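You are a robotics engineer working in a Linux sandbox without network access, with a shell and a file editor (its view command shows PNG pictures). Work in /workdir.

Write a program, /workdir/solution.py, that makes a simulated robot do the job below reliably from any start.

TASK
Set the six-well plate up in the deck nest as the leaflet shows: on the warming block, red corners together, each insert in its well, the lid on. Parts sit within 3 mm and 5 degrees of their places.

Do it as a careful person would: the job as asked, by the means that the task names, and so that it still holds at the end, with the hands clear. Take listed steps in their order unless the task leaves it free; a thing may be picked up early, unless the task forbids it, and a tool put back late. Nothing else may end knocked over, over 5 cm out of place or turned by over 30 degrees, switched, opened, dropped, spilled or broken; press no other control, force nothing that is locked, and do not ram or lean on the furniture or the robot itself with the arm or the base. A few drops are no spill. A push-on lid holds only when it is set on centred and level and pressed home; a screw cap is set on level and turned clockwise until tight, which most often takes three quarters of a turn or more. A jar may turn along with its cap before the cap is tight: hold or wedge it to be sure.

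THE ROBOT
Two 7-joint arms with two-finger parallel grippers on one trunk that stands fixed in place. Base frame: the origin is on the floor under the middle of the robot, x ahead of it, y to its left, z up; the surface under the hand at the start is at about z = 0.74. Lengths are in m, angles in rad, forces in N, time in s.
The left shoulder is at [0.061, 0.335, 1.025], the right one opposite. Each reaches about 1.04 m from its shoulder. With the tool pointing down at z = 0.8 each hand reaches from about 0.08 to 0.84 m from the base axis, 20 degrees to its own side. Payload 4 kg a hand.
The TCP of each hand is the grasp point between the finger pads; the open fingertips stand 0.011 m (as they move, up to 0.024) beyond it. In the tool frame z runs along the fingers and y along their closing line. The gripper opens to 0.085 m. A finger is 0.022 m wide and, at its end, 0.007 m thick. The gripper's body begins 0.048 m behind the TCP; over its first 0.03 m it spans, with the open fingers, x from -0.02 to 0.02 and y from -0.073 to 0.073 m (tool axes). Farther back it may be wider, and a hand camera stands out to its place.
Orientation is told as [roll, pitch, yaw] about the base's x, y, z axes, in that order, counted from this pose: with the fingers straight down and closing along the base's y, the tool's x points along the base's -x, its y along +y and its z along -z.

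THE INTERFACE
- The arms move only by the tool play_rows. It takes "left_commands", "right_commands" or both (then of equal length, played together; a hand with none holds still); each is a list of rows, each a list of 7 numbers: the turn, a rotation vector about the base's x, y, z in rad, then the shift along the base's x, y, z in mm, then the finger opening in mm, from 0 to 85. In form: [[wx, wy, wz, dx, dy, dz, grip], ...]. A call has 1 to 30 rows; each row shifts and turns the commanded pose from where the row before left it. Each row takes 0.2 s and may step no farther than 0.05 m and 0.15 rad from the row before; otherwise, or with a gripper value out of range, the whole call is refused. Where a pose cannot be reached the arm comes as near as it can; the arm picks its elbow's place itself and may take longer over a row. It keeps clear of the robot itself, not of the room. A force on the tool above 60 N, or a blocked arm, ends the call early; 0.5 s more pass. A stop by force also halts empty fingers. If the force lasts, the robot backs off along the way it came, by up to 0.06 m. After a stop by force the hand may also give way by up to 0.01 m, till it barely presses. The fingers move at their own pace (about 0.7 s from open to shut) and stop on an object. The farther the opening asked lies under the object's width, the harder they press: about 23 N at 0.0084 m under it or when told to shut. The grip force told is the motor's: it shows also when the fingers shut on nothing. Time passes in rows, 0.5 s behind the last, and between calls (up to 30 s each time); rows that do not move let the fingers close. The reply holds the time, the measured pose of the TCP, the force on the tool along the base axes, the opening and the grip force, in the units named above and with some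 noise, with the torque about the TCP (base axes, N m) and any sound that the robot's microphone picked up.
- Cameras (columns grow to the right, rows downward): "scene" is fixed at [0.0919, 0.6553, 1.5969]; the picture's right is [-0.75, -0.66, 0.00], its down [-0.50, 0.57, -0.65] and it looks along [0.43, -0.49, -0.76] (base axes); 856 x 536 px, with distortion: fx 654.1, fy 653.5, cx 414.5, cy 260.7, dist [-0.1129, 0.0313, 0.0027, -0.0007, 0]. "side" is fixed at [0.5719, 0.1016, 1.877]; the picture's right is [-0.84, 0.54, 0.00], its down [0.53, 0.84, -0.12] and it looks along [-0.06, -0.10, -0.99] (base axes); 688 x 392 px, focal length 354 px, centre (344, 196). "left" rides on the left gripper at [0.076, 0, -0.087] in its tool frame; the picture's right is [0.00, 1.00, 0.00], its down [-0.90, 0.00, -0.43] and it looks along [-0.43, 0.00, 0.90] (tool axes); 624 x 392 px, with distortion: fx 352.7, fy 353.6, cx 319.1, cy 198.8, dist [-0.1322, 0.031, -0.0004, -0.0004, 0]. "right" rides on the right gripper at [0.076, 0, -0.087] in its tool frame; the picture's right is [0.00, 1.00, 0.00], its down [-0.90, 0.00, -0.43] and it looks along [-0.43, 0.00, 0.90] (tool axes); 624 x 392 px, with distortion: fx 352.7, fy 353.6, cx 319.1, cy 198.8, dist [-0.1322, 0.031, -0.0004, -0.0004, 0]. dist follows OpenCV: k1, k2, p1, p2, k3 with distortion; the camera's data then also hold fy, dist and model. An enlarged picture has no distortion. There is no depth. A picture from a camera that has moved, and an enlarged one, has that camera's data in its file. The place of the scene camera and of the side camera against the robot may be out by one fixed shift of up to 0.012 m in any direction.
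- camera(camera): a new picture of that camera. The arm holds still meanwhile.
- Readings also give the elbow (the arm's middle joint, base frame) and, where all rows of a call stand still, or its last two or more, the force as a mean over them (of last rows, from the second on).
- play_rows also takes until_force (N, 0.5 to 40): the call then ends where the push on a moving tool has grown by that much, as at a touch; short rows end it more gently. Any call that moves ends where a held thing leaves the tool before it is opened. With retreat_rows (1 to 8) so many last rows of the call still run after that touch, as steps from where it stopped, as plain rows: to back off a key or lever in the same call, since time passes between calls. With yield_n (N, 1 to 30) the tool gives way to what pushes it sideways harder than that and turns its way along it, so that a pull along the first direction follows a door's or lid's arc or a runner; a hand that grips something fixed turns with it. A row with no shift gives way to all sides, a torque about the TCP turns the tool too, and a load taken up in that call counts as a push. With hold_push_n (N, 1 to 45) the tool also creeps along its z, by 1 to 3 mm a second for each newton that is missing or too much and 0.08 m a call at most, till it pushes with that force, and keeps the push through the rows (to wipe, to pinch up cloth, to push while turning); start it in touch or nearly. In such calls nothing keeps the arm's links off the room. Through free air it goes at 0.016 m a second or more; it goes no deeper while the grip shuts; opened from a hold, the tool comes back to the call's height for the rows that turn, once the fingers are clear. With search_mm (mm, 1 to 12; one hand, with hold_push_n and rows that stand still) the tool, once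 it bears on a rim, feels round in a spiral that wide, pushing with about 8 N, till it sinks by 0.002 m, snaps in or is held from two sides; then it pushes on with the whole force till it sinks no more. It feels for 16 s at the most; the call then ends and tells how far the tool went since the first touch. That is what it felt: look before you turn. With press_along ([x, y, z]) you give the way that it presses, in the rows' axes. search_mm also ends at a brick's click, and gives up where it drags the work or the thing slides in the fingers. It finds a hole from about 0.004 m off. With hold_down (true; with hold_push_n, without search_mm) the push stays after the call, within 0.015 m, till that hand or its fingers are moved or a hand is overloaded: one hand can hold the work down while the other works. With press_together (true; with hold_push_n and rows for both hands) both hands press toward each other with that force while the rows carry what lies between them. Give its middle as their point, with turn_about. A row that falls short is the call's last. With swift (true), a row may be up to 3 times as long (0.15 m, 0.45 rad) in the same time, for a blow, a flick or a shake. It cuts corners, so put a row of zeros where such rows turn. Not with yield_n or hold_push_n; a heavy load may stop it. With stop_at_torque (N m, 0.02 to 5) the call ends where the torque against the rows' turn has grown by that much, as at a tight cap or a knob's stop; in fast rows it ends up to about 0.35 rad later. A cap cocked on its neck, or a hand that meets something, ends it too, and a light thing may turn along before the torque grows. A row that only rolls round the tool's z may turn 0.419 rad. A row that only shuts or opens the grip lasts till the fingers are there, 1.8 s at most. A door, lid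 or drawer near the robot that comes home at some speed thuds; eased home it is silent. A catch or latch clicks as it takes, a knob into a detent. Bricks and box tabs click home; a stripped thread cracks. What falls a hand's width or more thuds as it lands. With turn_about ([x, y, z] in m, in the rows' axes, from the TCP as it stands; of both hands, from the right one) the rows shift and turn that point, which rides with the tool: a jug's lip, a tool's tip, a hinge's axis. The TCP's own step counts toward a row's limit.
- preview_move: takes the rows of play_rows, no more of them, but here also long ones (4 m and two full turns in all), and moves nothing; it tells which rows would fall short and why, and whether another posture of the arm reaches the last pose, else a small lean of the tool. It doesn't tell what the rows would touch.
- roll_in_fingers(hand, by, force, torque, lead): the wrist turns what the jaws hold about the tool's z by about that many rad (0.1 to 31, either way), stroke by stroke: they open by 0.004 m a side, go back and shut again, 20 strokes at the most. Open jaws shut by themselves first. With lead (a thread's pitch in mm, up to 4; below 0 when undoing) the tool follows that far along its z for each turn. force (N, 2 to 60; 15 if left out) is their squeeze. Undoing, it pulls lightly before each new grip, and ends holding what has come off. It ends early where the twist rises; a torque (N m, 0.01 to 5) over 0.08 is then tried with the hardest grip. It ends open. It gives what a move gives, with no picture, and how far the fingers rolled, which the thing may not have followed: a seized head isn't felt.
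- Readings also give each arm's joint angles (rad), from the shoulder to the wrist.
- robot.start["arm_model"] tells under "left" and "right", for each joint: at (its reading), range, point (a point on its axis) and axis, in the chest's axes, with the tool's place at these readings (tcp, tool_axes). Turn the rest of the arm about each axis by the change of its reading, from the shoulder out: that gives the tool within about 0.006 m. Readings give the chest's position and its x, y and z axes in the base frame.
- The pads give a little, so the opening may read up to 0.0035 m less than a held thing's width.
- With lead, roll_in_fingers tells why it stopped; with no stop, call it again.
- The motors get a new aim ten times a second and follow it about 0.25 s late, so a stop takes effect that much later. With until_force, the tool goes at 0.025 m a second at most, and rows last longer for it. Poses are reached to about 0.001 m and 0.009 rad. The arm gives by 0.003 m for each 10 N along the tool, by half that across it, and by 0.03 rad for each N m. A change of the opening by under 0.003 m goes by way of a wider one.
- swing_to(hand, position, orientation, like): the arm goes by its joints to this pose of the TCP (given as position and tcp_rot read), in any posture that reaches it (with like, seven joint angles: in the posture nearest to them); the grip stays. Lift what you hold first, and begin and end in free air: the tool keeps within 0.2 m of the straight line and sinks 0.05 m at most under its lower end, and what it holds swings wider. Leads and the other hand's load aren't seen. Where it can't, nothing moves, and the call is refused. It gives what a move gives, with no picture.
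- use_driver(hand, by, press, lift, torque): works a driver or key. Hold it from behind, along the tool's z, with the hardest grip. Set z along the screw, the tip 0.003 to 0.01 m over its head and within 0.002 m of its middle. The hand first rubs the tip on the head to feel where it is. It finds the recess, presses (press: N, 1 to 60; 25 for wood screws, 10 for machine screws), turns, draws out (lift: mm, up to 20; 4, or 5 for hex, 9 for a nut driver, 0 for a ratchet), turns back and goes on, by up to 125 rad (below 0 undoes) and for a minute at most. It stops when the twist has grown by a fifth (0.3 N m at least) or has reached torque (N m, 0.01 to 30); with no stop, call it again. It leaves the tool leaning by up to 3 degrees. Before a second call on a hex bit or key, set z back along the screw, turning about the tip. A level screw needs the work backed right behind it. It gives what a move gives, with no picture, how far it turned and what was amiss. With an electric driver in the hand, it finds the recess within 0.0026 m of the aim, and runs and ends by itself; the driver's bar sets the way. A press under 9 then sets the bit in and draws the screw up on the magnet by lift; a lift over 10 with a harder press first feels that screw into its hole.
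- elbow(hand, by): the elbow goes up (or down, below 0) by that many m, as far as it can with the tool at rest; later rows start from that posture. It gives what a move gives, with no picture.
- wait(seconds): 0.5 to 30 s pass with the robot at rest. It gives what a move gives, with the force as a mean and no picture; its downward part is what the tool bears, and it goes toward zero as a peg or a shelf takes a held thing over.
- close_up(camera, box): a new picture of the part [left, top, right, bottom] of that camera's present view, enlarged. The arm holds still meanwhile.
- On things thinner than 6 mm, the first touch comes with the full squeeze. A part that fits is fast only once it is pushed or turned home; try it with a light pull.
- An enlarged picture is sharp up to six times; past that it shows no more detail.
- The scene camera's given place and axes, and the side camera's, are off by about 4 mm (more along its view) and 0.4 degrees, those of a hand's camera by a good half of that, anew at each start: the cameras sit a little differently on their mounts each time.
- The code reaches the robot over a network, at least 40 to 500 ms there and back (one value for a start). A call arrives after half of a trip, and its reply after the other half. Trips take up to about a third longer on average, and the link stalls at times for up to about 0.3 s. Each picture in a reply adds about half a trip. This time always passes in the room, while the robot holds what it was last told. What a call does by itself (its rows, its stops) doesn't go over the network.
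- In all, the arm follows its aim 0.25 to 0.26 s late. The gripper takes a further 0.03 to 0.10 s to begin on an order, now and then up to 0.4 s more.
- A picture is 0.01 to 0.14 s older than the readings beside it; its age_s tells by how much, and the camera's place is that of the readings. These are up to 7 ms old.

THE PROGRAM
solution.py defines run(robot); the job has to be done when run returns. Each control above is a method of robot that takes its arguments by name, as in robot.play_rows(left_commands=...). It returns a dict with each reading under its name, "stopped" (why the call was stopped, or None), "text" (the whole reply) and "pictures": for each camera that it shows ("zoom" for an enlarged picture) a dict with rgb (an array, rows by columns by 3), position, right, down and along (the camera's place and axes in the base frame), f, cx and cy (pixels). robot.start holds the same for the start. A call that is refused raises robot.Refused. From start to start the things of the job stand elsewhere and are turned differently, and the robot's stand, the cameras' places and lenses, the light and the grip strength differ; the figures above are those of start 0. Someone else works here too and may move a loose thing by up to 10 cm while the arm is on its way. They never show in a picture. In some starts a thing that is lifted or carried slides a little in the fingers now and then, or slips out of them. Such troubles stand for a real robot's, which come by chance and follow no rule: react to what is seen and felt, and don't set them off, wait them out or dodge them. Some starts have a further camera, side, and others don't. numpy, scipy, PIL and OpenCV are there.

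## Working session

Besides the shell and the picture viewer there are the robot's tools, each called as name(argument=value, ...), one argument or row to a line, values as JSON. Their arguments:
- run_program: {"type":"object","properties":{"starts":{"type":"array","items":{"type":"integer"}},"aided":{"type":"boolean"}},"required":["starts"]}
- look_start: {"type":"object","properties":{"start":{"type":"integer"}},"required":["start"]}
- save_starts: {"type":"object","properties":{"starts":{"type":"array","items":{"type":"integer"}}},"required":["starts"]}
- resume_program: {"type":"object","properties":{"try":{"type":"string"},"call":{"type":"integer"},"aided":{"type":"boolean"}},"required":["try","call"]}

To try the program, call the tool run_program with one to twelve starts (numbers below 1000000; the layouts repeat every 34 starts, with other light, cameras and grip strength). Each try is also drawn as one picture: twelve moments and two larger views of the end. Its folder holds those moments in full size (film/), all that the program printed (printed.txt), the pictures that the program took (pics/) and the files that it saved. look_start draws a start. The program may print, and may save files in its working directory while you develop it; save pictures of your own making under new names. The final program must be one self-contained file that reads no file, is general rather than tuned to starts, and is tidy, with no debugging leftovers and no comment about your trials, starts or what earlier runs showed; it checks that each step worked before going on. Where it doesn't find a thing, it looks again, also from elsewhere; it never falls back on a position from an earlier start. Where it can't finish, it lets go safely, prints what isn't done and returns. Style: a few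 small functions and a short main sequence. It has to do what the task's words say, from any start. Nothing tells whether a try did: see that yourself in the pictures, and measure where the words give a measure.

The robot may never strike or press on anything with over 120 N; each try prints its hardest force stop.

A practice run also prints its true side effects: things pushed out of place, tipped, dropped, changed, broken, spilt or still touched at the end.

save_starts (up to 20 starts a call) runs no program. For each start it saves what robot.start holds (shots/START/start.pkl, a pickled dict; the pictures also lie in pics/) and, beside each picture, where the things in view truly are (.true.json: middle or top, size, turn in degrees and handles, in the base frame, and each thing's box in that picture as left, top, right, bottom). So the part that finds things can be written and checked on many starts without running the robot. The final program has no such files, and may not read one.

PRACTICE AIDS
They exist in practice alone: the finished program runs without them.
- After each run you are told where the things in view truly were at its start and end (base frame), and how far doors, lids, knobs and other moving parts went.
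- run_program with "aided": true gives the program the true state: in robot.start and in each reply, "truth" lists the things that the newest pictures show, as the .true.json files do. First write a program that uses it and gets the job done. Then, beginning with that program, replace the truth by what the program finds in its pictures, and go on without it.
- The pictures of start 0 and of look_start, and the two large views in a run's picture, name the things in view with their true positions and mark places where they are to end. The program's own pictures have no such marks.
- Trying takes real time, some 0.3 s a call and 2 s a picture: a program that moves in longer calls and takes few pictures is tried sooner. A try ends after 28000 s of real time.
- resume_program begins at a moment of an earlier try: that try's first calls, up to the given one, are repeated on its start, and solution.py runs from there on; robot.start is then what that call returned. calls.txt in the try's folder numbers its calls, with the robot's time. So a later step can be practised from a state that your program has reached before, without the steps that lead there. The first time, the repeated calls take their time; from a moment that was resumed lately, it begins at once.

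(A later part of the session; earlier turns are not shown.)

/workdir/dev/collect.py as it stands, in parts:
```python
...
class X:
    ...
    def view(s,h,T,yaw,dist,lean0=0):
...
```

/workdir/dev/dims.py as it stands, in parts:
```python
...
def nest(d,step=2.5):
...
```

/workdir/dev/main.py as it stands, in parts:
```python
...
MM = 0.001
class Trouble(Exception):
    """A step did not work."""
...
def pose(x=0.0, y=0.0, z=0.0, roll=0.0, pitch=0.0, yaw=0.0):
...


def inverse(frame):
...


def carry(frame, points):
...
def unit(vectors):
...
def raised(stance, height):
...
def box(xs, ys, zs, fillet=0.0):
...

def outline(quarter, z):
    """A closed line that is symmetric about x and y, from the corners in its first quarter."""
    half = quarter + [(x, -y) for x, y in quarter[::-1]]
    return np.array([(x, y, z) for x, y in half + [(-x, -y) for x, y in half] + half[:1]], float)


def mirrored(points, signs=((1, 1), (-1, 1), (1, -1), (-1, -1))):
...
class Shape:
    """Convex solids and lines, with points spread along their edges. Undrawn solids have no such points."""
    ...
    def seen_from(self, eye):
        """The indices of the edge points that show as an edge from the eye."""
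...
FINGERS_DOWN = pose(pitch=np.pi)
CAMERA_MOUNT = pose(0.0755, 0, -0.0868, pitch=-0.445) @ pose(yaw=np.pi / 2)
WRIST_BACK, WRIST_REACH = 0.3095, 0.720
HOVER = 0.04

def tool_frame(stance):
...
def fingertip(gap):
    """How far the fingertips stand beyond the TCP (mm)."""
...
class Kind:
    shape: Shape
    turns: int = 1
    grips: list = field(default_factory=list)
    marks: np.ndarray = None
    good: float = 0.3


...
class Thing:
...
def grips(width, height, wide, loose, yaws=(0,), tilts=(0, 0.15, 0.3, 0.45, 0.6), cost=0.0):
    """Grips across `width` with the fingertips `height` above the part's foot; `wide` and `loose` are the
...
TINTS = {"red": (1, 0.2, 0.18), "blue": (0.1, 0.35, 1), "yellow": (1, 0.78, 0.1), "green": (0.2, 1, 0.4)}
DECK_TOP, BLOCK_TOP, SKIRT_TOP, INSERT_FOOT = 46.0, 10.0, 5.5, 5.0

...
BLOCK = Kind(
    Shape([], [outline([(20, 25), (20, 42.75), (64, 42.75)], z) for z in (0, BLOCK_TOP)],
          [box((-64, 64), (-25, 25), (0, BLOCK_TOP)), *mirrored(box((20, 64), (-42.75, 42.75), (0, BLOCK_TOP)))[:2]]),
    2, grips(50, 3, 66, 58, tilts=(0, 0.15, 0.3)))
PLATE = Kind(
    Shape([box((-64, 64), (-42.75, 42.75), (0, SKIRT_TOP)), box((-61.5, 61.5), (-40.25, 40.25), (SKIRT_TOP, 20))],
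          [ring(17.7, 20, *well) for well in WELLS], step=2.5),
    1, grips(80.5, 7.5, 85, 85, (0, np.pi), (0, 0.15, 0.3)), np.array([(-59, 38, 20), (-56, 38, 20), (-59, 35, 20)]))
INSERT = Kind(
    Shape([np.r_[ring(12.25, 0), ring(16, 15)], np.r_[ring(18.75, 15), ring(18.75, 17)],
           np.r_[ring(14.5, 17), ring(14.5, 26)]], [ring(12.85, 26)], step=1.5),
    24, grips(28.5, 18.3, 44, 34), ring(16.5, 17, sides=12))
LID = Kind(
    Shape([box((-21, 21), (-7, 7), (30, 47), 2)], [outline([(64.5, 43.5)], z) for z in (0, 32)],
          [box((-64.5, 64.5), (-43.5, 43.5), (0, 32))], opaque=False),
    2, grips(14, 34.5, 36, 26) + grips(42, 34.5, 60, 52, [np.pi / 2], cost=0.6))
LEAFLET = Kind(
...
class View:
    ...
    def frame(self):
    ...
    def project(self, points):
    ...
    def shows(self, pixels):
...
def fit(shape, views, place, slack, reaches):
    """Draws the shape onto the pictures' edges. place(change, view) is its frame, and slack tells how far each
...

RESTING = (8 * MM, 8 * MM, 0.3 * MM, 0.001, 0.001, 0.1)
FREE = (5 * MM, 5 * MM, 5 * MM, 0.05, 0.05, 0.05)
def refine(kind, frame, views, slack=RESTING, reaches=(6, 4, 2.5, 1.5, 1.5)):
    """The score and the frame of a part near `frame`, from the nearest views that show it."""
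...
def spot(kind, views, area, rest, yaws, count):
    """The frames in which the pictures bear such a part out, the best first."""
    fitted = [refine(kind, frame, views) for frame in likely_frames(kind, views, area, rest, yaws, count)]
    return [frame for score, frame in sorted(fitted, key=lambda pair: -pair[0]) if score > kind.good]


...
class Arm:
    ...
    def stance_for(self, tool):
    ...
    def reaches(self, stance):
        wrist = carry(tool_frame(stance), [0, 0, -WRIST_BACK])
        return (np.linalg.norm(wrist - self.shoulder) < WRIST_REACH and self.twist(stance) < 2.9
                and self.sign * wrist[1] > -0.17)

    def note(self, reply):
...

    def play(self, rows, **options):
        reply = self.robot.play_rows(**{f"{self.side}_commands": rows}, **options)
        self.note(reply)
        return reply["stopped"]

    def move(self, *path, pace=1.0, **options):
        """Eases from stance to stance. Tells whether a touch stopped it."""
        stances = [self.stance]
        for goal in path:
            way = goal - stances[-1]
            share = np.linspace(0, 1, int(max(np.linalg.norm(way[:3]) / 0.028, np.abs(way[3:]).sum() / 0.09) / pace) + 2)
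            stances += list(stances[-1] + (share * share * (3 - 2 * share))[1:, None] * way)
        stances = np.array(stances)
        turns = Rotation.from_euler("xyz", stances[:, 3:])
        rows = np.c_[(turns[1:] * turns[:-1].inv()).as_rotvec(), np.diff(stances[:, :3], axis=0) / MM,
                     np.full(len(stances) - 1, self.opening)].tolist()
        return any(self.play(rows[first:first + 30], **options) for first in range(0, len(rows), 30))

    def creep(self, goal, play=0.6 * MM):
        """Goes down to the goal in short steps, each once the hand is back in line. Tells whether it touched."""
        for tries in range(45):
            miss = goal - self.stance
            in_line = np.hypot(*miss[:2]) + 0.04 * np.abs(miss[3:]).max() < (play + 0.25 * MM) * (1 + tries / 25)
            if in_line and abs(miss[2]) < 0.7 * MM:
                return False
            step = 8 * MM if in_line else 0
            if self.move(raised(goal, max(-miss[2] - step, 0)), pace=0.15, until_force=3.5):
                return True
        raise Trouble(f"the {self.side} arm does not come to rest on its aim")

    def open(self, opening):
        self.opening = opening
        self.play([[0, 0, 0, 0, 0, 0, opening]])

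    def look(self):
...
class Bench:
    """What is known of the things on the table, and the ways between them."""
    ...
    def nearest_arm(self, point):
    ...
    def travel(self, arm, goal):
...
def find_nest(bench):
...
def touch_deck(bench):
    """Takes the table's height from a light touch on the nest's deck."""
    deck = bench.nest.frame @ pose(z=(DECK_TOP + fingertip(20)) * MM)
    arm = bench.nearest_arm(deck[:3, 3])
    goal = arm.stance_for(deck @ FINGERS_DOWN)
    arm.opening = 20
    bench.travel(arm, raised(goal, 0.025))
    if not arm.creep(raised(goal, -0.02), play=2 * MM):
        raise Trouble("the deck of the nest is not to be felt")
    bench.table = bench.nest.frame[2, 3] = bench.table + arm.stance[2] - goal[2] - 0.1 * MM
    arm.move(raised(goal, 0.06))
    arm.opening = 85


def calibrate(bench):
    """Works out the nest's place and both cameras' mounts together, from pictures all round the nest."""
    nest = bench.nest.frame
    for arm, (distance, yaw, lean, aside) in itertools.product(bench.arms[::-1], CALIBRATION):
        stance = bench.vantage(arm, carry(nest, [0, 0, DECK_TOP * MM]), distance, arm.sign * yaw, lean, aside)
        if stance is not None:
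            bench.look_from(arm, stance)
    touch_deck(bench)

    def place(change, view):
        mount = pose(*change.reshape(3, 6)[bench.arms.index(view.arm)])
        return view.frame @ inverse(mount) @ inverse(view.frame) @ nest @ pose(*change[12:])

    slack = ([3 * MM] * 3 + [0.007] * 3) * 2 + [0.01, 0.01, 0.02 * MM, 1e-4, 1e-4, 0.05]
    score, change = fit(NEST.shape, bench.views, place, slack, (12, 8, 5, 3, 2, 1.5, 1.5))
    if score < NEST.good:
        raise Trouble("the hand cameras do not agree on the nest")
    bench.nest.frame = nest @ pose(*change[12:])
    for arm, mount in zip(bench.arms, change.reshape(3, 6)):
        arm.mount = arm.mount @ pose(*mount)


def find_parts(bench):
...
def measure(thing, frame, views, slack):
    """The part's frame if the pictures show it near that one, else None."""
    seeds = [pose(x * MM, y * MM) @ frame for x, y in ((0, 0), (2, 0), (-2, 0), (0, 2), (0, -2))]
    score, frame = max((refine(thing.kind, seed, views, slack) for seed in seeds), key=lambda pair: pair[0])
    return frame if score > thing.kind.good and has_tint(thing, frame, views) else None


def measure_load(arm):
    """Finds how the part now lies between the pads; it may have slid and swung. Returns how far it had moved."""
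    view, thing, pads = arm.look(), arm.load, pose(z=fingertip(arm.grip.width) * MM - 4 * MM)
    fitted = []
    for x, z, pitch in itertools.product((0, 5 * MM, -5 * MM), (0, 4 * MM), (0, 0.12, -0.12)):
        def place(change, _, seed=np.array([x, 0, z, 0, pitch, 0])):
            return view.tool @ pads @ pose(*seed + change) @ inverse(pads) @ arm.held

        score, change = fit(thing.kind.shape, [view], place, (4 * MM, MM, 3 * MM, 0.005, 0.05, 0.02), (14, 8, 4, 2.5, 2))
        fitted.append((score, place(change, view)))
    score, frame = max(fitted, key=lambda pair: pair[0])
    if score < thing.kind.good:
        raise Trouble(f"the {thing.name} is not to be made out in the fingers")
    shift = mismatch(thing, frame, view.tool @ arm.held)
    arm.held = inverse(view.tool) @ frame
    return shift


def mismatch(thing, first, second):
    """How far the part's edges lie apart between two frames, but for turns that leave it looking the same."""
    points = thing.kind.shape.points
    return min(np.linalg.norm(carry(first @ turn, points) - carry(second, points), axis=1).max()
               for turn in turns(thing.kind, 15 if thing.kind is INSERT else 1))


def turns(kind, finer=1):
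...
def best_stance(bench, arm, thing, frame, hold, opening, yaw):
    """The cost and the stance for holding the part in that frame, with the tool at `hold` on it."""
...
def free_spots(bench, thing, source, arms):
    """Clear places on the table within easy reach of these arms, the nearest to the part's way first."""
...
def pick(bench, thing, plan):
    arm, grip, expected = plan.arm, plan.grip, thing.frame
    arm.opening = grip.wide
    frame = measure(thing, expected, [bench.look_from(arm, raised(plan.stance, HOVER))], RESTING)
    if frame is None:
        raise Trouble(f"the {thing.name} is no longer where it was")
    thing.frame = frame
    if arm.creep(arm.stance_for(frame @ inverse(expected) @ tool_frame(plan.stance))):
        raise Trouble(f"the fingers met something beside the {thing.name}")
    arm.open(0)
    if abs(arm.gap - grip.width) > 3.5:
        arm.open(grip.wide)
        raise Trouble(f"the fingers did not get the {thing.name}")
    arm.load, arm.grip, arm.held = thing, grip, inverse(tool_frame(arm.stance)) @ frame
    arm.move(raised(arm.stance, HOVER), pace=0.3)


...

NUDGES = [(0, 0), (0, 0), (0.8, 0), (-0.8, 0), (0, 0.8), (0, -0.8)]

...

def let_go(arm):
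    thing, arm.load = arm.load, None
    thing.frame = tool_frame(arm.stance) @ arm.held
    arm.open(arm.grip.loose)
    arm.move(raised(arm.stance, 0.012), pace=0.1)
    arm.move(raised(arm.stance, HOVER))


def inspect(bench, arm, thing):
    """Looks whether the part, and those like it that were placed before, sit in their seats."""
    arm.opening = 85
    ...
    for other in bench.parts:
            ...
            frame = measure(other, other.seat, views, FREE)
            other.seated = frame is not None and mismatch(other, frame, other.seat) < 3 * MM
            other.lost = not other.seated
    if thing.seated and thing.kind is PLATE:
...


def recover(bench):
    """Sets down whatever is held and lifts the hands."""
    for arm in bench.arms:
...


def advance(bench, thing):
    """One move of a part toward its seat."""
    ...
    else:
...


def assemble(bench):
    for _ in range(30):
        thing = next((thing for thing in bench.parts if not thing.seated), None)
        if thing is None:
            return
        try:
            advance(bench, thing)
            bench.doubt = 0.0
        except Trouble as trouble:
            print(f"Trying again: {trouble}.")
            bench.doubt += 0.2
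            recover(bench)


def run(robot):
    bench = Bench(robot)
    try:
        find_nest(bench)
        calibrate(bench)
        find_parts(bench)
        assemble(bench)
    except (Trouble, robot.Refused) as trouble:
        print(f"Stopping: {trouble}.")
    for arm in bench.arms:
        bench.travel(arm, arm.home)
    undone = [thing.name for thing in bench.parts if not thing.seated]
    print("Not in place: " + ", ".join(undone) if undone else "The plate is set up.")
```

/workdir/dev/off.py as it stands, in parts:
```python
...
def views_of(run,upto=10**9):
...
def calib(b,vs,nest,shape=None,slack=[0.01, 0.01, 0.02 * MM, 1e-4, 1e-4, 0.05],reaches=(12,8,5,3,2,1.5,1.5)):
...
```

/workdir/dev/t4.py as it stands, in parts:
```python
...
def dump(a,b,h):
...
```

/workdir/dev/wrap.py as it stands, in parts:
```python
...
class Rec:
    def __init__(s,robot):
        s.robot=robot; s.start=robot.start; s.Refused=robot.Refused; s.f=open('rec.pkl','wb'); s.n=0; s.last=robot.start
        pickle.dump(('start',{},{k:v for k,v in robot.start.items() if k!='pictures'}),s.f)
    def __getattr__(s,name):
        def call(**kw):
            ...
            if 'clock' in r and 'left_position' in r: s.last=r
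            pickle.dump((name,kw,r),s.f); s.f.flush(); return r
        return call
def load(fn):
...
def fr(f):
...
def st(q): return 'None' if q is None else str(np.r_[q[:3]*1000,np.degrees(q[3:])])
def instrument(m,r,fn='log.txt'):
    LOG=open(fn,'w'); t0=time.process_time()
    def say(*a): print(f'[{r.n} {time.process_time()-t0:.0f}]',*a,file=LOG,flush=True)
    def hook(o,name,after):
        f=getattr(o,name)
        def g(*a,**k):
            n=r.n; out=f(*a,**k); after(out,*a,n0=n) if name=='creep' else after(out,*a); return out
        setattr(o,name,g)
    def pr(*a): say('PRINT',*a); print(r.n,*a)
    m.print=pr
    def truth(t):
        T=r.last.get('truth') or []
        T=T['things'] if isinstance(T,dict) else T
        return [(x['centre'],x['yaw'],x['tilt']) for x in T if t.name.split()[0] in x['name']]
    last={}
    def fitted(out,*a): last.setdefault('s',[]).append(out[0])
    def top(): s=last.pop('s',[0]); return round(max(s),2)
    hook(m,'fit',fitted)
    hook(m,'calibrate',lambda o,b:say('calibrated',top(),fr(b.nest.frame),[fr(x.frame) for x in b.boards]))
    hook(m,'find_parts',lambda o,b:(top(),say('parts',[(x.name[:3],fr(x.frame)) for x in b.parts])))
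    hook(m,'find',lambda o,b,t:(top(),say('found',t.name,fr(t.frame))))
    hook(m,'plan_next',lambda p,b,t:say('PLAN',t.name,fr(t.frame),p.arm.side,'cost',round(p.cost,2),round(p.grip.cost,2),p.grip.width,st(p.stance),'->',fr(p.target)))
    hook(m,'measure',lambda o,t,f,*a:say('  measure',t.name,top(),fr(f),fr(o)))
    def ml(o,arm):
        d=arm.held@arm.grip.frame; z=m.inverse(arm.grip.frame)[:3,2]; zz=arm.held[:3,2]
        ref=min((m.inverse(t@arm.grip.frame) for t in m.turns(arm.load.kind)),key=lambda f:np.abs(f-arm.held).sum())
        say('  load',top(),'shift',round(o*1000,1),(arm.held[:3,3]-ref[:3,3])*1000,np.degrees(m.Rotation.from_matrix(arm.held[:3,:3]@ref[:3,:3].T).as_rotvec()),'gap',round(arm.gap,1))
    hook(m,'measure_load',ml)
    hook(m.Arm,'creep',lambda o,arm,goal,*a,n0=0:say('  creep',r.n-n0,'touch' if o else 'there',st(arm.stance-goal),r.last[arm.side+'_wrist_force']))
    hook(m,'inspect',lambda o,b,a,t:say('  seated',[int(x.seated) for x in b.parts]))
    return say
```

```bash
cd /workdir/dev; cp main.py main_v1.py; python - <<'E'
import re
s=open('main.py').read()
def rep(a,b):
    global s
    assert s.count(a)==1,(s.count(a),a)
    s=s.replace(a,b)
rep('''def outline(quarter, z):
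    """A closed line that is symmetric about x and y, from the corners in its first quarter."""
    half = quarter + [(x, -y) for x, y in quarter[::-1]]
    return np.array([(x, y, z) for x, y in half + [(-x, -y) for x, y in half] + half[:1]], float)
''','''def outline(quarter, z, fillet=0.5):
    """A closed line that is symmetric about x and y, from the corners in its first quarter."""
    half = quarter + [(x, -y) for x, y in quarter[::-1]]
    corners = np.array([(x, y, z) for x, y in half + [(-x, -y) for x, y in half]], float)
    before, after = (fillet * unit(np.roll(corners, shift, 0) - corners) for shift in (1, -1))
    line = (corners[:, None] + np.stack([before, 0.3 * (before + after), after], 1)).reshape(-1, 3)
    return np.r_[line, line[:1]]
''')
rep("46.0, 10.0, 5.5, 5.0","46.0, 10.0, 6.0, 5.0")
rep('''    Shape([], [outline([(20, 25), (20, 42.75), (64, 42.75)], z) for z in (0, BLOCK_TOP)],
          [box((-64, 64), (-25, 25), (0, BLOCK_TOP)), *mirrored(box((20, 64), (-42.75, 42.75), (0, BLOCK_TOP)))[:2]]),''',
'''    Shape([], [outline([(20.2, 24.8), (20.2, 42.5), (63.7, 42.5)], z, 3.5) for z in (0, 9.6)],
          [box((-63.7, 63.7), (-24.8, 24.8), (0, 9.6)), *mirrored(box((20.2, 63.7), (-42.5, 42.5), (0, 9.6)))[:2]]),''')
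rep('''    Shape([box((-21, 21), (-7, 7), (30, 47), 2)], [outline([(64.5, 43.5)], z) for z in (0, 32)],
          [box((-64.5, 64.5), (-43.5, 43.5), (0, 32))], opaque=False),
    2, grips(14, 34.5, 36, 26) + grips(42, 34.5, 60, 52, [np.pi / 2], cost=0.6))''',
'''    Shape([box((-22, 22), (-7, 7), (31, 47.7), 2.4)], [outline([(64.5, 43.3)], 0), outline([(64.3, 43.1)], 31)],
          [box((-64.5, 64.5), (-43.5, 43.5), (0, 31))], opaque=False),
    2, grips(14, 34, 36, 26) + grips(44, 34, 62, 54, [np.pi / 2], cost=0.6))''')
rep("RESTING = (8 * MM, 8 * MM, 0.3 * MM, 0.001, 0.001, 0.1)","RESTING = (8 * MM, 8 * MM, 1e-6, 1e-6, 1e-6, 0.1)")
rep("(np.linalg.norm(wrist - self.shoulder) < WRIST_REACH and","(WRIST_FOLD < np.linalg.norm(wrist - self.shoulder) < WRIST_REACH and")
rep("WRIST_BACK, WRIST_REACH = 0.3095, 0.720","WRIST_BACK, WRIST_FOLD, WRIST_REACH = 0.3095, 0.26, 0.72")
a=s.index("    def creep(self"); b=s.index("    def open(self")
s=s[:a]+'''    def line_up(self, goal):
        """Brings the load's foot, or the fingertips, right over their place at the goal."""
        foot = self.held[:3, 3] if self.load else [0, 0, 0.02]
        for play in np.linspace(0.4 * MM, 1.2 * MM, 10):
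            turn = (goal - self.stance)[3:]
            turn[np.abs(turn) < 13 * play] = 0
            aim = self.stance + np.r_[0, 0, 0, turn]
            aim[:2] += (carry(tool_frame(goal), foot) - carry(tool_frame(aim), foot))[:2]
            if not turn.any() and np.linalg.norm(aim - self.stance) < play:
                return
            self.move(aim, until_force=5)
        raise Trouble(f"the {self.side} arm does not come to rest on its aim")

    def sink(self, height, step=4 * MM):
        """Goes straight down to that height by such a step a row. Tells whether it touched something."""
        drop = self.stance[2] - height
        count = int(abs(drop) / step) + 1
        return self.play([[0, 0, 0, 0, 0, -drop / count / MM, self.opening]] * count, until_force=2.5)

'''+s[b:]
rep('''    def play(self, rows, **options):
        reply = self.robot.play_rows(**{f"{self.side}_commands": rows}, **options)
        self.note(reply)
        return reply["stopped"]
''','''    def play(self, rows, **options):
        """Tells whether the rows were stopped."""
        for first in range(0, len(rows), 30):
            reply = self.robot.play_rows(**{f"{self.side}_commands": rows[first:first + 30]}, **options)
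            self.note(reply)
            if reply["stopped"]:
                return True
        return False
''')
rep('''        rows = np.c_[(turns[1:] * turns[:-1].inv()).as_rotvec(), np.diff(stances[:, :3], axis=0) / MM,
                     np.full(len(stances) - 1, self.opening)].tolist()
        return any(self.play(rows[first:first + 30], **options) for first in range(0, len(rows), 30))
''','''        return self.play(np.c_[(turns[1:] * turns[:-1].inv()).as_rotvec(), np.diff(stances[:, :3], axis=0) / MM,
                               np.full(len(stances) - 1, self.opening)].tolist(), **options)
''')
a=s.index("    deck = bench.nest.frame @ pose(z=(DECK"); b=s.index("    arm.move(raised(goal, 0.06))")
s=s[:a]+'''    height = (DECK_TOP + fingertip(20)) * MM
    arm = bench.nearest_arm(bench.nest.frame[:3, 3])
    goal = arm.stance_for(bench.nest.frame @ pose(z=height) @ FINGERS_DOWN)
    arm.opening = 20
    bench.travel(arm, raised(goal, 0.025))
    if not arm.sink(goal[2] - 0.02, 1.2 * MM):
        raise Trouble("the deck of the nest is not to be felt")
    bench.table = bench.nest.frame[2, 3] = arm.stance[2] - height
'''+s[b:]
rep('''    if arm.creep(arm.stance_for(frame @ inverse(expected) @ tool_frame(plan.stance))):
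        raise''','''    goal = arm.stance_for(frame @ inverse(expected) @ tool_frame(plan.stance))
    arm.line_up(goal)
    if arm.sink(goal[2]) and arm.stance[2] > goal[2] + 2 * MM:
        raise''')
rep('''    arm.load, arm.grip, arm.held = thing, grip, inverse(tool_frame(arm.stance)) @ frame
''','''    x, _, z = (inverse(tool_frame(arm.stance)) @ tool_frame(goal))[:3, 3]
    arm.load, arm.grip, arm.held = thing, grip, pose(x, 0, z) @ inverse(grip.frame)
''')
a=s.index("NUDGES = "); b=s.index("def let_go")
s=s[:a]+'''NUDGES = [(0, 0), (0, 0), (0.7, 0), (-0.7, 0), (0, 0.7), (0, -0.7), (0.9, 0.9), (-0.9, -0.9), (0.9, -0.9), (-0.9, 0.9)]


def put(bench, arm, target):
    """Lowers the load till it touches, and lets go only if it then stands at the target's height."""
    for attempt, (x, y) in enumerate(NUDGES):
        for _ in range(3 * (attempt % 2 == 0)):
            bench.travel(arm, raised(aim(bench, arm, target), HOVER))
            if measure_load(arm) < 4 * MM:
                break
        goal = aim(bench, arm, pose(x * MM, y * MM) @ target)
        arm.move(raised(goal, ENTRY), until_force=2.5)
        arm.line_up(goal)
        if arm.sink(goal[2] - 4 * MM, 0.8 * MM) and arm.stance[2] < goal[2] + 2.2 * MM:
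            return let_go(arm)
        arm.sink(goal[2] + ENTRY)
    raise Trouble(f"the {arm.load.name} does not go home")


'''+s[b:]
rep("HOVER = 0.04","HOVER, ENTRY = 0.04, 0.019")
open('main.py','w').write(s)
E
cat > t8.py <<'E'
from off import *
b,vs,rec=views_of('010_start1')
N=pose(.56,-.03,.74,yaw=-np.pi/2)
print(calib(b,vs[:18],N,slack=[1e-6]*6)[0])
V={v.n:v for v in vs}
def tr(v,name): return [t for t in v.truth if name in t['name']][0]
def slides(view,kind,held,width):
    pads=pose(z=fingertip(width)*MM-4*MM)
    gy,gx=np.gradient(view.rgb,axis=(0,1)); sl=np.sum((gx+1j*gy)**2,2); E=gaussian_filter(sl/(abs(sl)+2.0**2),1.0)*view.free
    shape=kind.shape; xs=np.arange(-12,12.1,.6)*MM; zs=np.arange(-4,12.1,1)*MM; ps=np.arange(-.5,.51,.02)
    sh=np.stack(np.meshgrid(xs,[0],zs,indexing='ij'),-1).reshape(-1,1,3)@view.arm.mount[:3,:3]
    S=[]
    for p in ps:
        L=inverse(view.arm.mount)@pads@pose(pitch=p)@inverse(pads)@held
        idx=shape.seen_from(inverse(L)[:3,3]); P=carry(L,shape.points[idx]); U=view.project(P); k=view.shows(U); idx=idx[k]; P=P[k]; U=U[k]
        n=unit(view.project(P+1e-4*shape.tangents[idx]@L[:3,:3].T)-U)@[1j,-1]
        Q=np.clip(view.project(P+sh).round().astype(int),0,[623,391])
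        S.append((E[Q[...,1],Q[...,0]]*n.conj()**2).real.mean(1).reshape(len(xs),len(zs)))
    S=np.array(S); pk=sorted(zip(*np.nonzero(S==maximum_filter(S,(5,7,5)))),key=lambda q:-S[q])[:4]
    return [(S[q],xs[q[1]],zs[q[2]],ps[q[0]]) for q in pk],pads
for kind,name,ns,gi in ((BLOCK,'block',[82,106,137,160,211],0),(LID,'lid',[781,799,825,846,896,940,988,1029,1082],0)):
  for n in ns:
    v=V[n]; g=[g for g in kind.grips if abs(g.cost-(.375 if 700<n<860 else 0))<.01]
    t=tr(v,name); g=min(g,key=lambda g:-(v.tool@inverse(g.frame))[2,2]); held=inverse(g.frame)
    t0=time.time(); C,pads=slides(v,kind,held,g.width); t1=time.time()-t0
    out=[]
    for s,x,z,p in [(0,0,0,0)]+C:
        def place(c,_): return v.tool@pads@pose(*np.array([x,0,z,0,p,0])+c)@inverse(pads)@held
        sc,c=fit(kind.shape,[v],place,(MM,.3*MM,MM,.003,.02,.005),(3,2,1.5,1.5)); c=c+[x,0,z,0,p,0]
        out.append(f"{s:.2f}/{sc:.2f}[{c[0]*1000:.1f} {c[2]*1000:.1f} {np.degrees(c[4]):.1f}]")
    nom=carry(v.tool@held,[0,0,t['size'][2]/2]); d=(np.array(t['centre'])-nom)@v.tool[:3,:3]*1000
    print(n,name,'true',d,t['tilt'],'nomtilt',round(np.degrees(np.arccos((v.tool@held)[2,2])),1),*out,round(t1,1))
for ns in ([869],[918],[959],[1001],[1055],[1098],[869,872],[918,922],[959,963],[1001,1005],[1055,1059]):
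    s,F=refine(LID,pose(.5598,-.0306,.802,yaw=np.pi/2),[V[n] for n in ns],FREE); print(ns,round(s,2),fr(F),tr(V[ns[0]],'lid')['centre'])
E
python t8.py
```

```text
0.7338101611755606
82 block true [ 1.8 -0.3 -1.6] 0 nomtilt 0.6 0.00/0.61[0.2 -0.8 -1.5] 0.82/0.76[1.2 -0.4 0.9] 0.67/0.44[12.0 -1.1 0.0] 0.55/0.44[12.1 7.1 0.9] 0.54/0.32[12.1 12.4 -0.6] 0.6
106 block true [ 1.6  0.4 -1.6] 2 nomtilt 1.8 0.00/0.62[0.2 -0.9 -1.3] 0.83/0.63[1.2 -0.0 1.6] 0.82/0.74[2.0 -4.8 -4.8] 0.67/0.54[11.0 -1.0 0.3] 0.54/0.25[9.5 11.2 -1.2] 0.6
137 block true [ 1.6  0.2 -2.0] 6 nomtilt 5.5 0.00/0.52[-0.1 -0.1 0.6] 0.82/0.62[1.2 -0.2 1.8] 0.81/0.72[2.0 -4.5 -4.8] 0.67/0.56[7.6 -3.9 -3.1] 0.56/0.31[8.5 12.0 -2.2] 0.6
160 block true [ 1.8 -0.1 -1.2] 0 nomtilt 1.4 0.00/0.54[-0.1 -1.1 -2.2] 0.83/0.61[1.2 -0.4 2.0] 0.61/0.52[11.5 -1.6 0.5] 0.52/0.54[-0.6 7.1 -5.6] 0.52/0.44[-1.1 12.2 -5.8] 0.6
211 block true [ 0.3  0.0 -1.8] 0 nomtilt 0.2 0.00/0.79[-0.3 -0.6 1.9] 0.75/0.78[-0.2 -1.2 1.8] 0.58/0.52[11.1 -2.4 0.4] 0.58/0.48[11.1 -3.8 -3.3] 0.54/0.31[11.2 10.1 -0.4] 0.6
781 lid true [ 0.7 -0.0 -0.9] 0 nomtilt 0.3 0.00/0.55[0.3 -1.1 -0.1] 0.58/0.57[0.1 -1.2 1.6] 0.50/0.50[-0.6 7.0 -0.2] 0.50/0.50[-3.8 7.5 1.2] 0.47/0.40[-0.5 12.0 -3.1] 1.5
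799 lid true [ 0.4 -0.5 -1.6] 2 nomtilt 2.4 0.00/0.54[-0.4 -0.2 1.4] 0.53/0.54[-0.4 -0.9 1.5] 0.44/0.43[-1.0 12.3 -2.9] 0.43/0.52[-0.5 7.3 0.3] 0.43/0.37[2.0 12.3 -3.7] 1.5
825 lid true [ 2.2  0.2 -1.6] 4 nomtilt 1.4 0.00/0.33[0.4 -0.2 -0.8] 0.58/0.60[0.3 -1.1 5.0] 0.45/0.36[2.0 -1.0 -2.8] 0.45/0.37[2.1 12.7 -5.1] 0.42/0.32[-0.3 6.7 15.2] 1.5
846 lid true [ 2.0  0.3 -0.8] 0 nomtilt 5.6 0.00/0.38[0.4 0.1 -1.5] 0.55/0.56[0.3 -1.9 5.4] 0.43/0.34[3.4 11.1 -3.5] 0.42/0.44[1.6 -0.6 -3.0] 0.41/0.44[0.0 4.7 1.9] 1.5
896 lid true [-0.4  0.1 -2.3] 0 nomtilt 0.2 0.00/0.32[-0.1 -1.1 0.0] 0.47/0.48[-0.7 -2.5 0.2] 0.45/0.52[11.0 5.9 -0.2] 0.45/0.58[-1.6 5.9 0.0] 0.45/0.51[1.2 6.2 0.8] 1.5
940 lid true [ 0.1  0.1 -1.8] 0 nomtilt 0.2 0.00/0.37[-0.0 -0.3 0.3] 0.50/0.49[0.2 -2.5 0.3] 0.45/0.56[11.3 6.0 -0.3] 0.44/0.57[-0.7 6.0 0.1] 0.44/0.54[2.1 6.0 -0.1] 1.6
988 lid true [ 0.9 -0.1 -2.0] 0 nomtilt 0.3 0.00/0.35[0.5 -0.3 0.0] 0.49/0.49[0.7 -2.6 -0.0] 0.44/0.56[11.2 6.0 -0.4] 0.44/0.55[2.0 6.0 -0.1] 0.43/0.32[0.5 11.3 -10.2] 1.6
1029 lid true [ 0.7 -0.1 -2.0] 0 nomtilt 0.2 0.00/0.39[-0.1 0.2 0.4] 0.49/0.38[0.4 -2.0 1.7] 0.45/0.54[10.7 6.1 -0.6] 0.43/0.53[1.3 6.2 -0.1] 0.42/0.39[-0.2 5.7 -6.1] 1.6
1082 lid true [ 0.2  0.5 -2.1] 0 nomtilt 0.3 0.00/0.31[-0.2 -0.3 0.0] 0.46/0.48[-0.3 -2.9 0.6] 0.45/0.55[11.1 5.5 -0.4] 0.43/0.50[1.2 5.7 0.6] 0.43/0.51[-1.2 5.6 0.4] 1.6
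[869] 0.64 (560.6,-29.8,806.4 y90.2 t2.7) [0.559, -0.031, 0.826]
[918] 0.56 (559.4,-31.6,804.4 y90.2 t2.6) [0.561, -0.031, 0.826]
[959] 0.62 (561.1,-31.1,802.3 y89.4 t0.9) [0.56, -0.031, 0.826]
[1001] 0.63 (560.8,-30.9,801.8 y89.7 t1.2) [0.56, -0.031, 0.826]
[1055] 0.63 (559.6,-31.4,802.1 y90.1 t0.4) [0.56, -0.031, 0.826]
[1098] 0.67 (560.4,-31.4,802.0 y89.8 t0.5) [0.56, -0.031, 0.826]
[869, 872] 0.58 (559.8,-29.7,803.1 y90.3 t2.5) [0.559, -0.031, 0.826]
[918, 922] 0.56 (561.0,-31.3,801.9 y90.1 t0.3) [0.561, -0.031, 0.826]
[959, 963] 0.58 (561.1,-31.1,802.2 y89.5 t1.0) [0.56, -0.031, 0.826]
[1001, 1005] 0.59 (560.9,-31.1,802.6 y89.7 t2.1) [0.56, -0.031, 0.826]
[1055, 1059] 0.59 (559.7,-31.1,801.7 y90.1 t0.3) [0.56, -0.031, 0.826]
```

```bash
cd /workdir/dev; python - <<'E'
s=open('main.py').read()
def rep(a,b):
    global s
    assert s.count(a)==1,(s.count(a),a)
    s=s.replace(a,b)
a=s.index("def measure_load"); b=s.index("def mismatch")
s=s[:a]+'''def best_slide(view, shape, held, slides):
    """Tries every slide (x, z, swing) of a part between the pads on the picture. Small ones are the likelier."""
    down, across = np.gradient(view.rgb, axis=(0, 1))
    slope = np.sum((across + 1j * down) ** 2, 2)
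    edges = gaussian_filter(slope / (np.abs(slope) + 2.0 ** 2), 1.0) * view.free
    xs, zs, swings = slides
    shifts = np.array(list(itertools.product(xs, [0], zs)))
    best = -np.inf, None
    for swing in swings:
        local = inverse(view.arm.mount) @ swung(held, 0, 0, swing)
        index = shape.seen_from(inverse(local)[:3, 3])
        index = index[view.shows(view.project(carry(local, shape.points[index])))]
        points = carry(local, shape.points[index])
        along = view.project(points + 1e-4 * shape.tangents[index] @ local[:3, :3].T) - view.project(points)
        pixels = view.project(points + (shifts @ view.arm.mount[:3, :3])[:, None]).round().astype(int)
        column, row = np.moveaxis(np.clip(pixels, 0, np.array(edges.shape[::-1]) - 1), -1, 0)
        scores = (edges[row, column] * (unit(along) @ [-1j, -1]) ** 2).real.sum(1) / max(len(index), 40)
        scores -= 0.05 * np.minimum(np.sum((shifts / (2 * MM)) ** 2, 1) + (swing / 0.04) ** 2, 1)
        best = max(best, (scores.max(), (*shifts[scores.argmax(), ::2], swing)), key=lambda pair: pair[0])
    return best


def swung(held, x, z, swing):
    return pose(x, 0, z + 0.018, pitch=swing) @ pose(z=-0.018) @ held


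def measure_load(arm):
    """Finds how the part now lies between the pads; it may have slid and swung. Returns how far it had moved."""
    view, thing, slide = arm.look(), arm.load, (0, 0, 0)
    for steps, count in (((0.6 * MM, MM, 0.02), (20, 10, 25)), ((0.15 * MM, 0.25 * MM, 0.005), (6, 6, 6))):
        slides = [middle + step * np.arange(-n, n + 1) for middle, step, n in zip(slide, steps, count)]
        score, slide = best_slide(view, thing.kind.shape, arm.held, slides)
    if score < 0.25:
        raise Trouble(f"the {thing.name} is not to be made out in the fingers")
    before, arm.held = arm.held, swung(arm.held, *slide)
    return mismatch(thing, before, arm.held)


'''+s[b:]
rep('''    Shape([box((-22, 22), (-7, 7), (31, 47.7), 2.4)], [outline(''','''    Shape([box((-22, 22), (-7, 7), (31, 47.7), 2.4)] * 2, [outline(''')
rep("    good: float = 0.3\n","    blur: float = 3 * MM\n")
rep("np.pi / 2], cost=0.6))","np.pi / 2], cost=0.6), blur=9 * MM)")
s=s.replace("thing.kind.good","GOOD").replace("kind.good","GOOD").replace("NEST.good","GOOD")
rep("RESTING = (","GOOD = 0.3\nRESTING = (")
rep('''            other.seated = frame is not None and mismatch(other, frame, other.seat) < 3 * MM
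''','''            other.seated = (frame is not None and np.linalg.norm((frame - other.seat)[:2, 3]) < 2.7 * MM
                            and mismatch(other, frame, other.seat) < other.kind.blur)
''')
a=s.index("def recover"); b=s.index("def advance")
s=s[:a]+'''def set_aside(bench, arm):
    """Sets the load down on a clear part of the table."""
    spots = itertools.islice(free_spots(bench, arm.load, tool_frame(arm.stance) @ arm.held, [arm]), 5)
    for spot, hold in itertools.product(spots, (inverse(arm.held), arm.grip.frame)):
        stance = best_stance(bench, arm, arm.load, spot, hold, arm.grip.loose, arm.stance[5])[1]
        if stance is not None:
            bench.travel(arm, raised(stance, HOVER))
            arm.sink(stance[2] - 0.015, 1.5 * MM)
            return let_go(arm)
    raise Trouble(f"there is no room to set the {arm.load.name} down")


def recover(bench):
    """Lifts the hands and sets down whatever is held."""
    for arm in bench.arms:
        if arm.stance[2] < bench.table + 0.16:
            arm.move(raised(arm.stance, HOVER), pace=0.3)
        if arm.load:
            set_aside(bench, arm)
        arm.opening = 85


'''+s[b:]
a=s.index("def assemble")
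s=s[:a]+'''def assemble(bench):
    for _ in range(30):
        thing = next((thing for thing in bench.parts if not thing.seated), None)
        if thing is None:
            return
        try:
            if bench.doubt:
                recover(bench)
            advance(bench, thing)
            bench.doubt = 0.0
        except Trouble as trouble:
            print(f"Trying again: {trouble}.")
            bench.doubt += 0.2


def withdraw(bench):
    recover(bench)
    for arm in bench.arms:
        bench.travel(arm, arm.home)


def set_up(bench):
    find_nest(bench)
    calibrate(bench)
    find_parts(bench)
    assemble(bench)


def run(robot):
    bench = Bench(robot)
    for step in (set_up, withdraw):
        try:
            step(bench)
        except (Trouble, robot.Refused) as trouble:
            print(f"Stopping: {trouble}.")
    undone = [thing.name for thing in bench.parts if not thing.seated]
    print("Not in place: " + ", ".join(undone) if undone else "The plate is set up.")
'''
open('main.py','w').write(s)

s=open('wrap.py').read()
a=s.index("def instrument")
s=s[:a]+'''def instrument(m,r,fn='log.txt'):
    LOG=open(fn,'w'); t0=time.process_time()
    def say(*a): print(f'[{r.n} {time.process_time()-t0:.0f}]',*a,file=LOG,flush=True)
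    def hook(o,name,after):
        f=getattr(o,name)
        def g(*a,**k):
            n=r.n; out=f(*a,**k); last['n0']=n; after(out,*a); return out
        setattr(o,name,g)
    def pr(*a): say('PRINT',*a); print(r.n,*a)
    m.print=pr
    last={}
    def fitted(out,*a): last.setdefault('s',[]).append(out[0])
    def top(): s=last.pop('s',[0]); return round(max(s),2)
    def truth(t,F):
        T=[x for x in r.truth or [] if t.name.split()[0] in x['name'] and t.name.split()[-1] in x['name']]
        if not T or F is None: return ''
        x=min(T,key=lambda x:np.linalg.norm(x['centre']-F[:3,3])); c=m.carry(F,[0,0,(t.kind.shape.high[2])/2])
        return f"err{(c-x['centre'])*1000} t{x['tilt']}"
    hook(m,'fit',fitted)
    hook(m,'best_slide',lambda o,*a:last.update(slide=o))
    hook(m,'calibrate',lambda o,b:say('calibrated',top(),fr(b.nest.frame),[fr(x.frame) for x in b.boards]))
    hook(m,'find_parts',lambda o,b:(top(),say('parts',*[x.name[:3]+fr(x.frame) for x in b.parts])))
    hook(m,'find',lambda o,b,t:(top(),say('found',t.name,fr(t.frame))))
    hook(m,'plan_next',lambda p,b,t:say('PLAN',t.name,fr(t.frame),p.arm.side,'cost',round(p.cost,2),round(p.grip.cost,2),p.grip.width,st(p.stance),'->',fr(p.target)))
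    hook(m,'measure',lambda o,t,f,*a:say('  measure',t.name,top(),fr(o),'d',None if o is None else (o-f)[:3,3]*1000,truth(t,o)))
    def ml(o,arm):
        s,(x,z,p)=last['slide']
        say('  load',round(s,2),'shift',round(o*1000,1),np.array([x*1000,z*1000,np.degrees(p)]),'gap',round(arm.gap,1),truth(arm.load,m.tool_frame(arm.stance)@arm.held),fr(m.tool_frame(arm.stance)@arm.held)[-6:])
    hook(m,'measure_load',ml)
    hook(m.Arm,'line_up',lambda o,arm,goal:last.update(goal=goal,lined=r.n-last['n0']))
    def sk(o,arm,h,step=0):
        if step or o: say('  sink',last.get('lined'),'touch' if o else 'there',st(arm.stance-last.get('goal',0)),r.last[arm.side+'_wrist_force'],r.last[arm.side+'_wrist_torque'])
    hook(m.Arm,'sink',sk)
    hook(m,'inspect',lambda o,b,a,t:say('  seated',[int(x.seated) for x in b.parts]))
    return say
'''
s=s.replace("s.last=robot.start","s.last=robot.start; s.truth=None").replace("            pickle.dump((name,kw,r),s.f)","            if name=='camera': s.truth=r.get('truth')\n            pickle.dump((name,kw,r),s.f)")
open('wrap.py','w').write(s)
E
cat > t8.py <<'E'
from off import *
b,vs,rec=views_of('010_start1')
N=pose(.56,-.03,.74,yaw=-np.pi/2)
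print(calib(b,vs[:18],N,slack=[1e-6]*6)[0])
V={v.n:v for v in vs}
def tr(v,name,P): return min([t for t in v.truth if name in t['name']],key=lambda t:np.linalg.norm(t['centre']-P))
for kind,name,ns,gi in ((BLOCK,'block',[82,106,137,160,211],0),(PLATE,'plate',[250],0),(INSERT,'insert',[287,321,642,679,712,745],0),(LID,'lid',[781,799,825,846,896,940,988,1029,1082],0)):
  for n in ns:
    v=V[n]; g=[g for g in kind.grips if abs(g.cost-(.375 if 760<n<860 else .75 if n in(642,712) else 0))<.01]
    t=tr(v,name,v.tool[:3,3]); g=min(g,key=lambda g:-(v.tool@inverse(g.frame))[2,2]); held=pose(z=-.0015)@inverse(g.frame)
    a=v.arm; a.load=Thing(name,kind); a.held=held; a.look=lambda:v
    L=[]; f=m.best_slide; m.best_slide=lambda *k:(L.append(f(*k)),L[-1])[1]
    t0=time.time(); sh=measure_load(a); m.best_slide=f
    F=v.tool@a.held
    print(n,name,round(L[-1][0],2),np.array(L[-1][1])*[1000,1000,57.3],'err',(carry(F,[0,0,t['size'][2]/2])-t['centre'])@v.tool[:3,:3]*1000,'tilt',t['tilt'],fr(F)[-6:],round(time.time()-t0,1)); a.load=None
E
python t8.py
```

```text
0.7338101611755606
82 block 0.81 [1.3 0.0 0.0] err [-0.5  0.3  0.1] tilt 0  t0.6) 1.1
106 block 0.82 [1.2 0.5 0.6] err [-0.4 -0.4  0.6] tilt 2  t2.4) 1.2
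137 block 0.8 [1.2 0.2 0.6] err [-0.4 -0.2  0.8] tilt 6  t6.1) 1.5
160 block 0.82 [ 1.2 -0.2  0.3] err [-0.6  0.1 -0.6] tilt 0  t1.2) 1.3
211 block 0.77 [-0.1 -0.5  0.9] err [-0.5 -0.0 -0.2] tilt 0  t0.8) 1.2
250 plate 0.83 [ 0.1  0.8 -0.6] err [-0.4 -0.3 -0.2] tilt 0  t0.4) 3.3
287 insert 0.86 [-0.1  0.2  0.3] err [-0.1 -0.6 -0.4] tilt 0  t0.6) 1.1
321 insert 0.73 [0.9 0.5 0.6] err [-0.2 -0.1 -0.3] tilt 0  t0.4) 1.1
642 insert 0.72 [-0.3  0.8  0.0] err [-0.3 -0.1  0.2] tilt 0  t0.0) 1.0
679 insert 0.75 [-0.1  0.2  0.0] err [ 0.4  0.1 -0.2] tilt 0  t0.1) 1.0
712 insert 0.65 [0.7 0.5 0.9] err [-0.0  0.6 -0.2] tilt 0  t0.7) 1.1
745 insert 0.83 [0.1 0.2 0.0] err [ 0.2  0.1 -0.3] tilt 0  t0.1) 1.2
781 lid 0.61 [0.1 0.0 0.9] err [-0.3  0.0 -0.6] tilt 0  t0.6) 2.7
799 lid 0.57 [0.1 0.0 0.9] err [0.0 0.5 0.2] tilt 2  t1.6) 2.5
825 lid 0.55 [0.6 0.0 4.6] err [-0.2 -0.2  0.4] tilt 4  t3.2) 2.5
846 lid 0.55 [ 0.5 -0.2  5.2] err [-0.1 -0.3 -0.6] tilt 0  t0.6) 2.7
896 lid 0.5 [-0.7 -0.5  0.0] err [-0.3 -0.1  0.3] tilt 0  t0.2) 2.9
940 lid 0.53 [ 0.1 -0.5  0.0] err [ 0.1 -0.1 -0.2] tilt 0  t0.2) 2.9
988 lid 0.52 [ 0.6 -0.5 -0.3] err [-0.4  0.1 -0.0] tilt 0  t0.1) 3.0
1029 lid 0.54 [ 0.1 -0.2  0.6] err [-0.4  0.1  0.2] tilt 0  t0.5) 2.8
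1082 lid 0.5 [-0.5 -0.5  0.0] err [-0.6 -0.5  0.1] tilt 0  t0.3) 2.9
```

run_program(
  starts=[0,17],
  aided=true,
)

```text
start 0: the program ran to its end; ended at 600 s after 295 calls; force stops 0; side effects: none; picture: runs/012_start0/film.png
truly, at the start (base frame, m): warming block middle [0.42, 0.334, 0.745], turned -82.0 degrees; six-well plate middle [0.604, 0.407, 0.75], turned -43.0 degrees; blue well insert middle [0.513, -0.095, 0.753], turned 131.0 degrees; yellow well insert middle [0.452, 0.092, 0.753], turned -159.0 degrees; green well insert middle [0.439, -0.26, 0.753], turned -6.0 degrees; green well insert middle [0.664, 0.03, 0.753], turned -92.0 degrees; blue well insert middle [0.439, 0.019, 0.753], turned -2.0 degrees; yellow well insert middle [0.571, -0.003, 0.753], turned 128.0 degrees; deep lid middle [0.668, -0.249, 0.764], turned 59.0 degrees; cracked shelf middle [0.574, -0.417, 0.757], turned -178.0 degrees; shelf middle [0.525, -0.621, 0.882], turned -90.0 degrees; new shelf middle [0.525, -0.621, 0.847], turned -90.0 degrees
truly, at the end (base frame, m): warming block middle [0.56, 0.12, 0.791], turned -90.0 degrees; six-well plate middle [0.559, 0.121, 0.806], turned -90.0 degrees; blue well insert middle [0.54, 0.121, 0.814], turned 147.0 degrees; yellow well insert middle [0.58, 0.12, 0.814], turned -166.0 degrees; green well insert middle [0.58, 0.082, 0.814], turned -11.0 degrees; green well insert middle [0.54, 0.159, 0.814], turned -67.0 degrees; blue well insert middle [0.579, 0.161, 0.814], turned -2.0 degrees; yellow well insert middle [0.539, 0.082, 0.814], turned -40.0 degrees; deep lid middle [0.56, 0.121, 0.826], turned 90.0 degrees; shelf middle [0.525, -0.621, 0.882], turned -90.0 degrees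; new shelf middle [0.525, -0.621, 0.847], turned -90.0 degrees; shelf middle [0.525, -0.621, 0.812], turned -90.0 degrees; shelf middle [0.525, -0.621, 0.777], turned -90.0 degrees; cracked shelf middle [0.574, -0.417, 0.757], turned -178.0 degrees
178 Trying again: the yellow insert is no longer where it was.
295 The plate is set up.

start 17: the program ran to its end; ended at 1795 s after 844 calls; force stops 0; side effects: none; picture: runs/012_start17/film.png
truly, at the start (base frame, m): warming block middle [0.532, 0.297, 0.745], turned -170.0 degrees; six-well plate middle [0.701, 0.303, 0.75], turned -106.0 degrees; blue well insert middle [0.565, -0.019, 0.753], turned -112.0 degrees; yellow well insert middle [0.792, -0.038, 0.753], turned 76.0 degrees; green well insert middle [0.645, -0.074, 0.753], turned 155.0 degrees; green well insert middle [0.483, 0.035, 0.753], turned -58.0 degrees; blue well insert middle [0.806, -0.146, 0.753], turned 104.0 degrees; yellow well insert middle [0.512, -0.102, 0.753], turned 23.0 degrees; deep lid middle [0.703, -0.271, 0.764], turned -172.0 degrees; cracked shelf middle [0.674, -0.417, 0.757], turned -178.0 degrees
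truly, at the end (base frame, m): warming block middle [0.66, 0.12, 0.791], turned -90.0 degrees; six-well plate middle [0.659, 0.121, 0.806], turned -90.0 degrees; blue well insert middle [0.679, 0.161, 0.814], turned -109.0 degrees; yellow well insert middle [0.792, -0.038, 0.753], turned 76.0 degrees; green well insert middle [0.645, -0.074, 0.753], turned 155.0 degrees; green well insert middle [0.483, 0.035, 0.753], turned -58.0 degrees; blue well insert middle [0.638, 0.121, 0.814], turned 90.0 degrees; yellow well insert middle [0.679, 0.12, 0.814], turned 28.0 degrees; deep lid middle [0.703, -0.271, 0.764], turned -172.0 degrees; shelf middle [0.625, -0.621, 0.882], turned -90.0 degrees; new shelf middle [0.625, -0.621, 0.847], turned -90.0 degrees; shelf middle [0.625, -0.621, 0.812], turned -90.0 degrees
223 Trying again: the blue insert is not to be seen.
269 Trying again: the blue insert is not to be seen.
315 Trying again: the blue insert is not to be seen.
361 Trying again: the blue insert is not to be seen.
407 Trying again: the blue insert is not to be seen.
453 Trying again: the blue insert is not to be seen.
499 Trying again: the blue insert is not to be seen.
545 Trying again: the blue insert is not to be seen.
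591 Trying again: the blue insert is not to be seen.
637 Trying again: the blue insert is not to be seen.
683 Trying again: the blue insert is not to be seen.
729 Trying again: the blue insert is not to be seen.
775 Trying again: the blue insert is not to be seen.
821 Trying again: the blue insert is not to be seen.
841 Trying again: no hand can get at the blue insert.
841 Trying again: no hand can get at the blue insert.
841 Trying again: no hand can get at the blue insert.
841 Trying again: no hand can get at the blue insert.
841 Trying again: no hand can get at the blue insert.
841 Trying again: no hand can get at the blue insert.
841 Trying again: no hand can get at the blue insert.
841 Trying again: no hand can get at the blue insert.
841 Trying again: no hand can get at the blue insert.
841 Trying again: no hand can get at the blue insert.
841 Trying again: no hand can get at the blue insert.
844 Not in place: blue insert, yellow insert, green insert, green insert, lid
```

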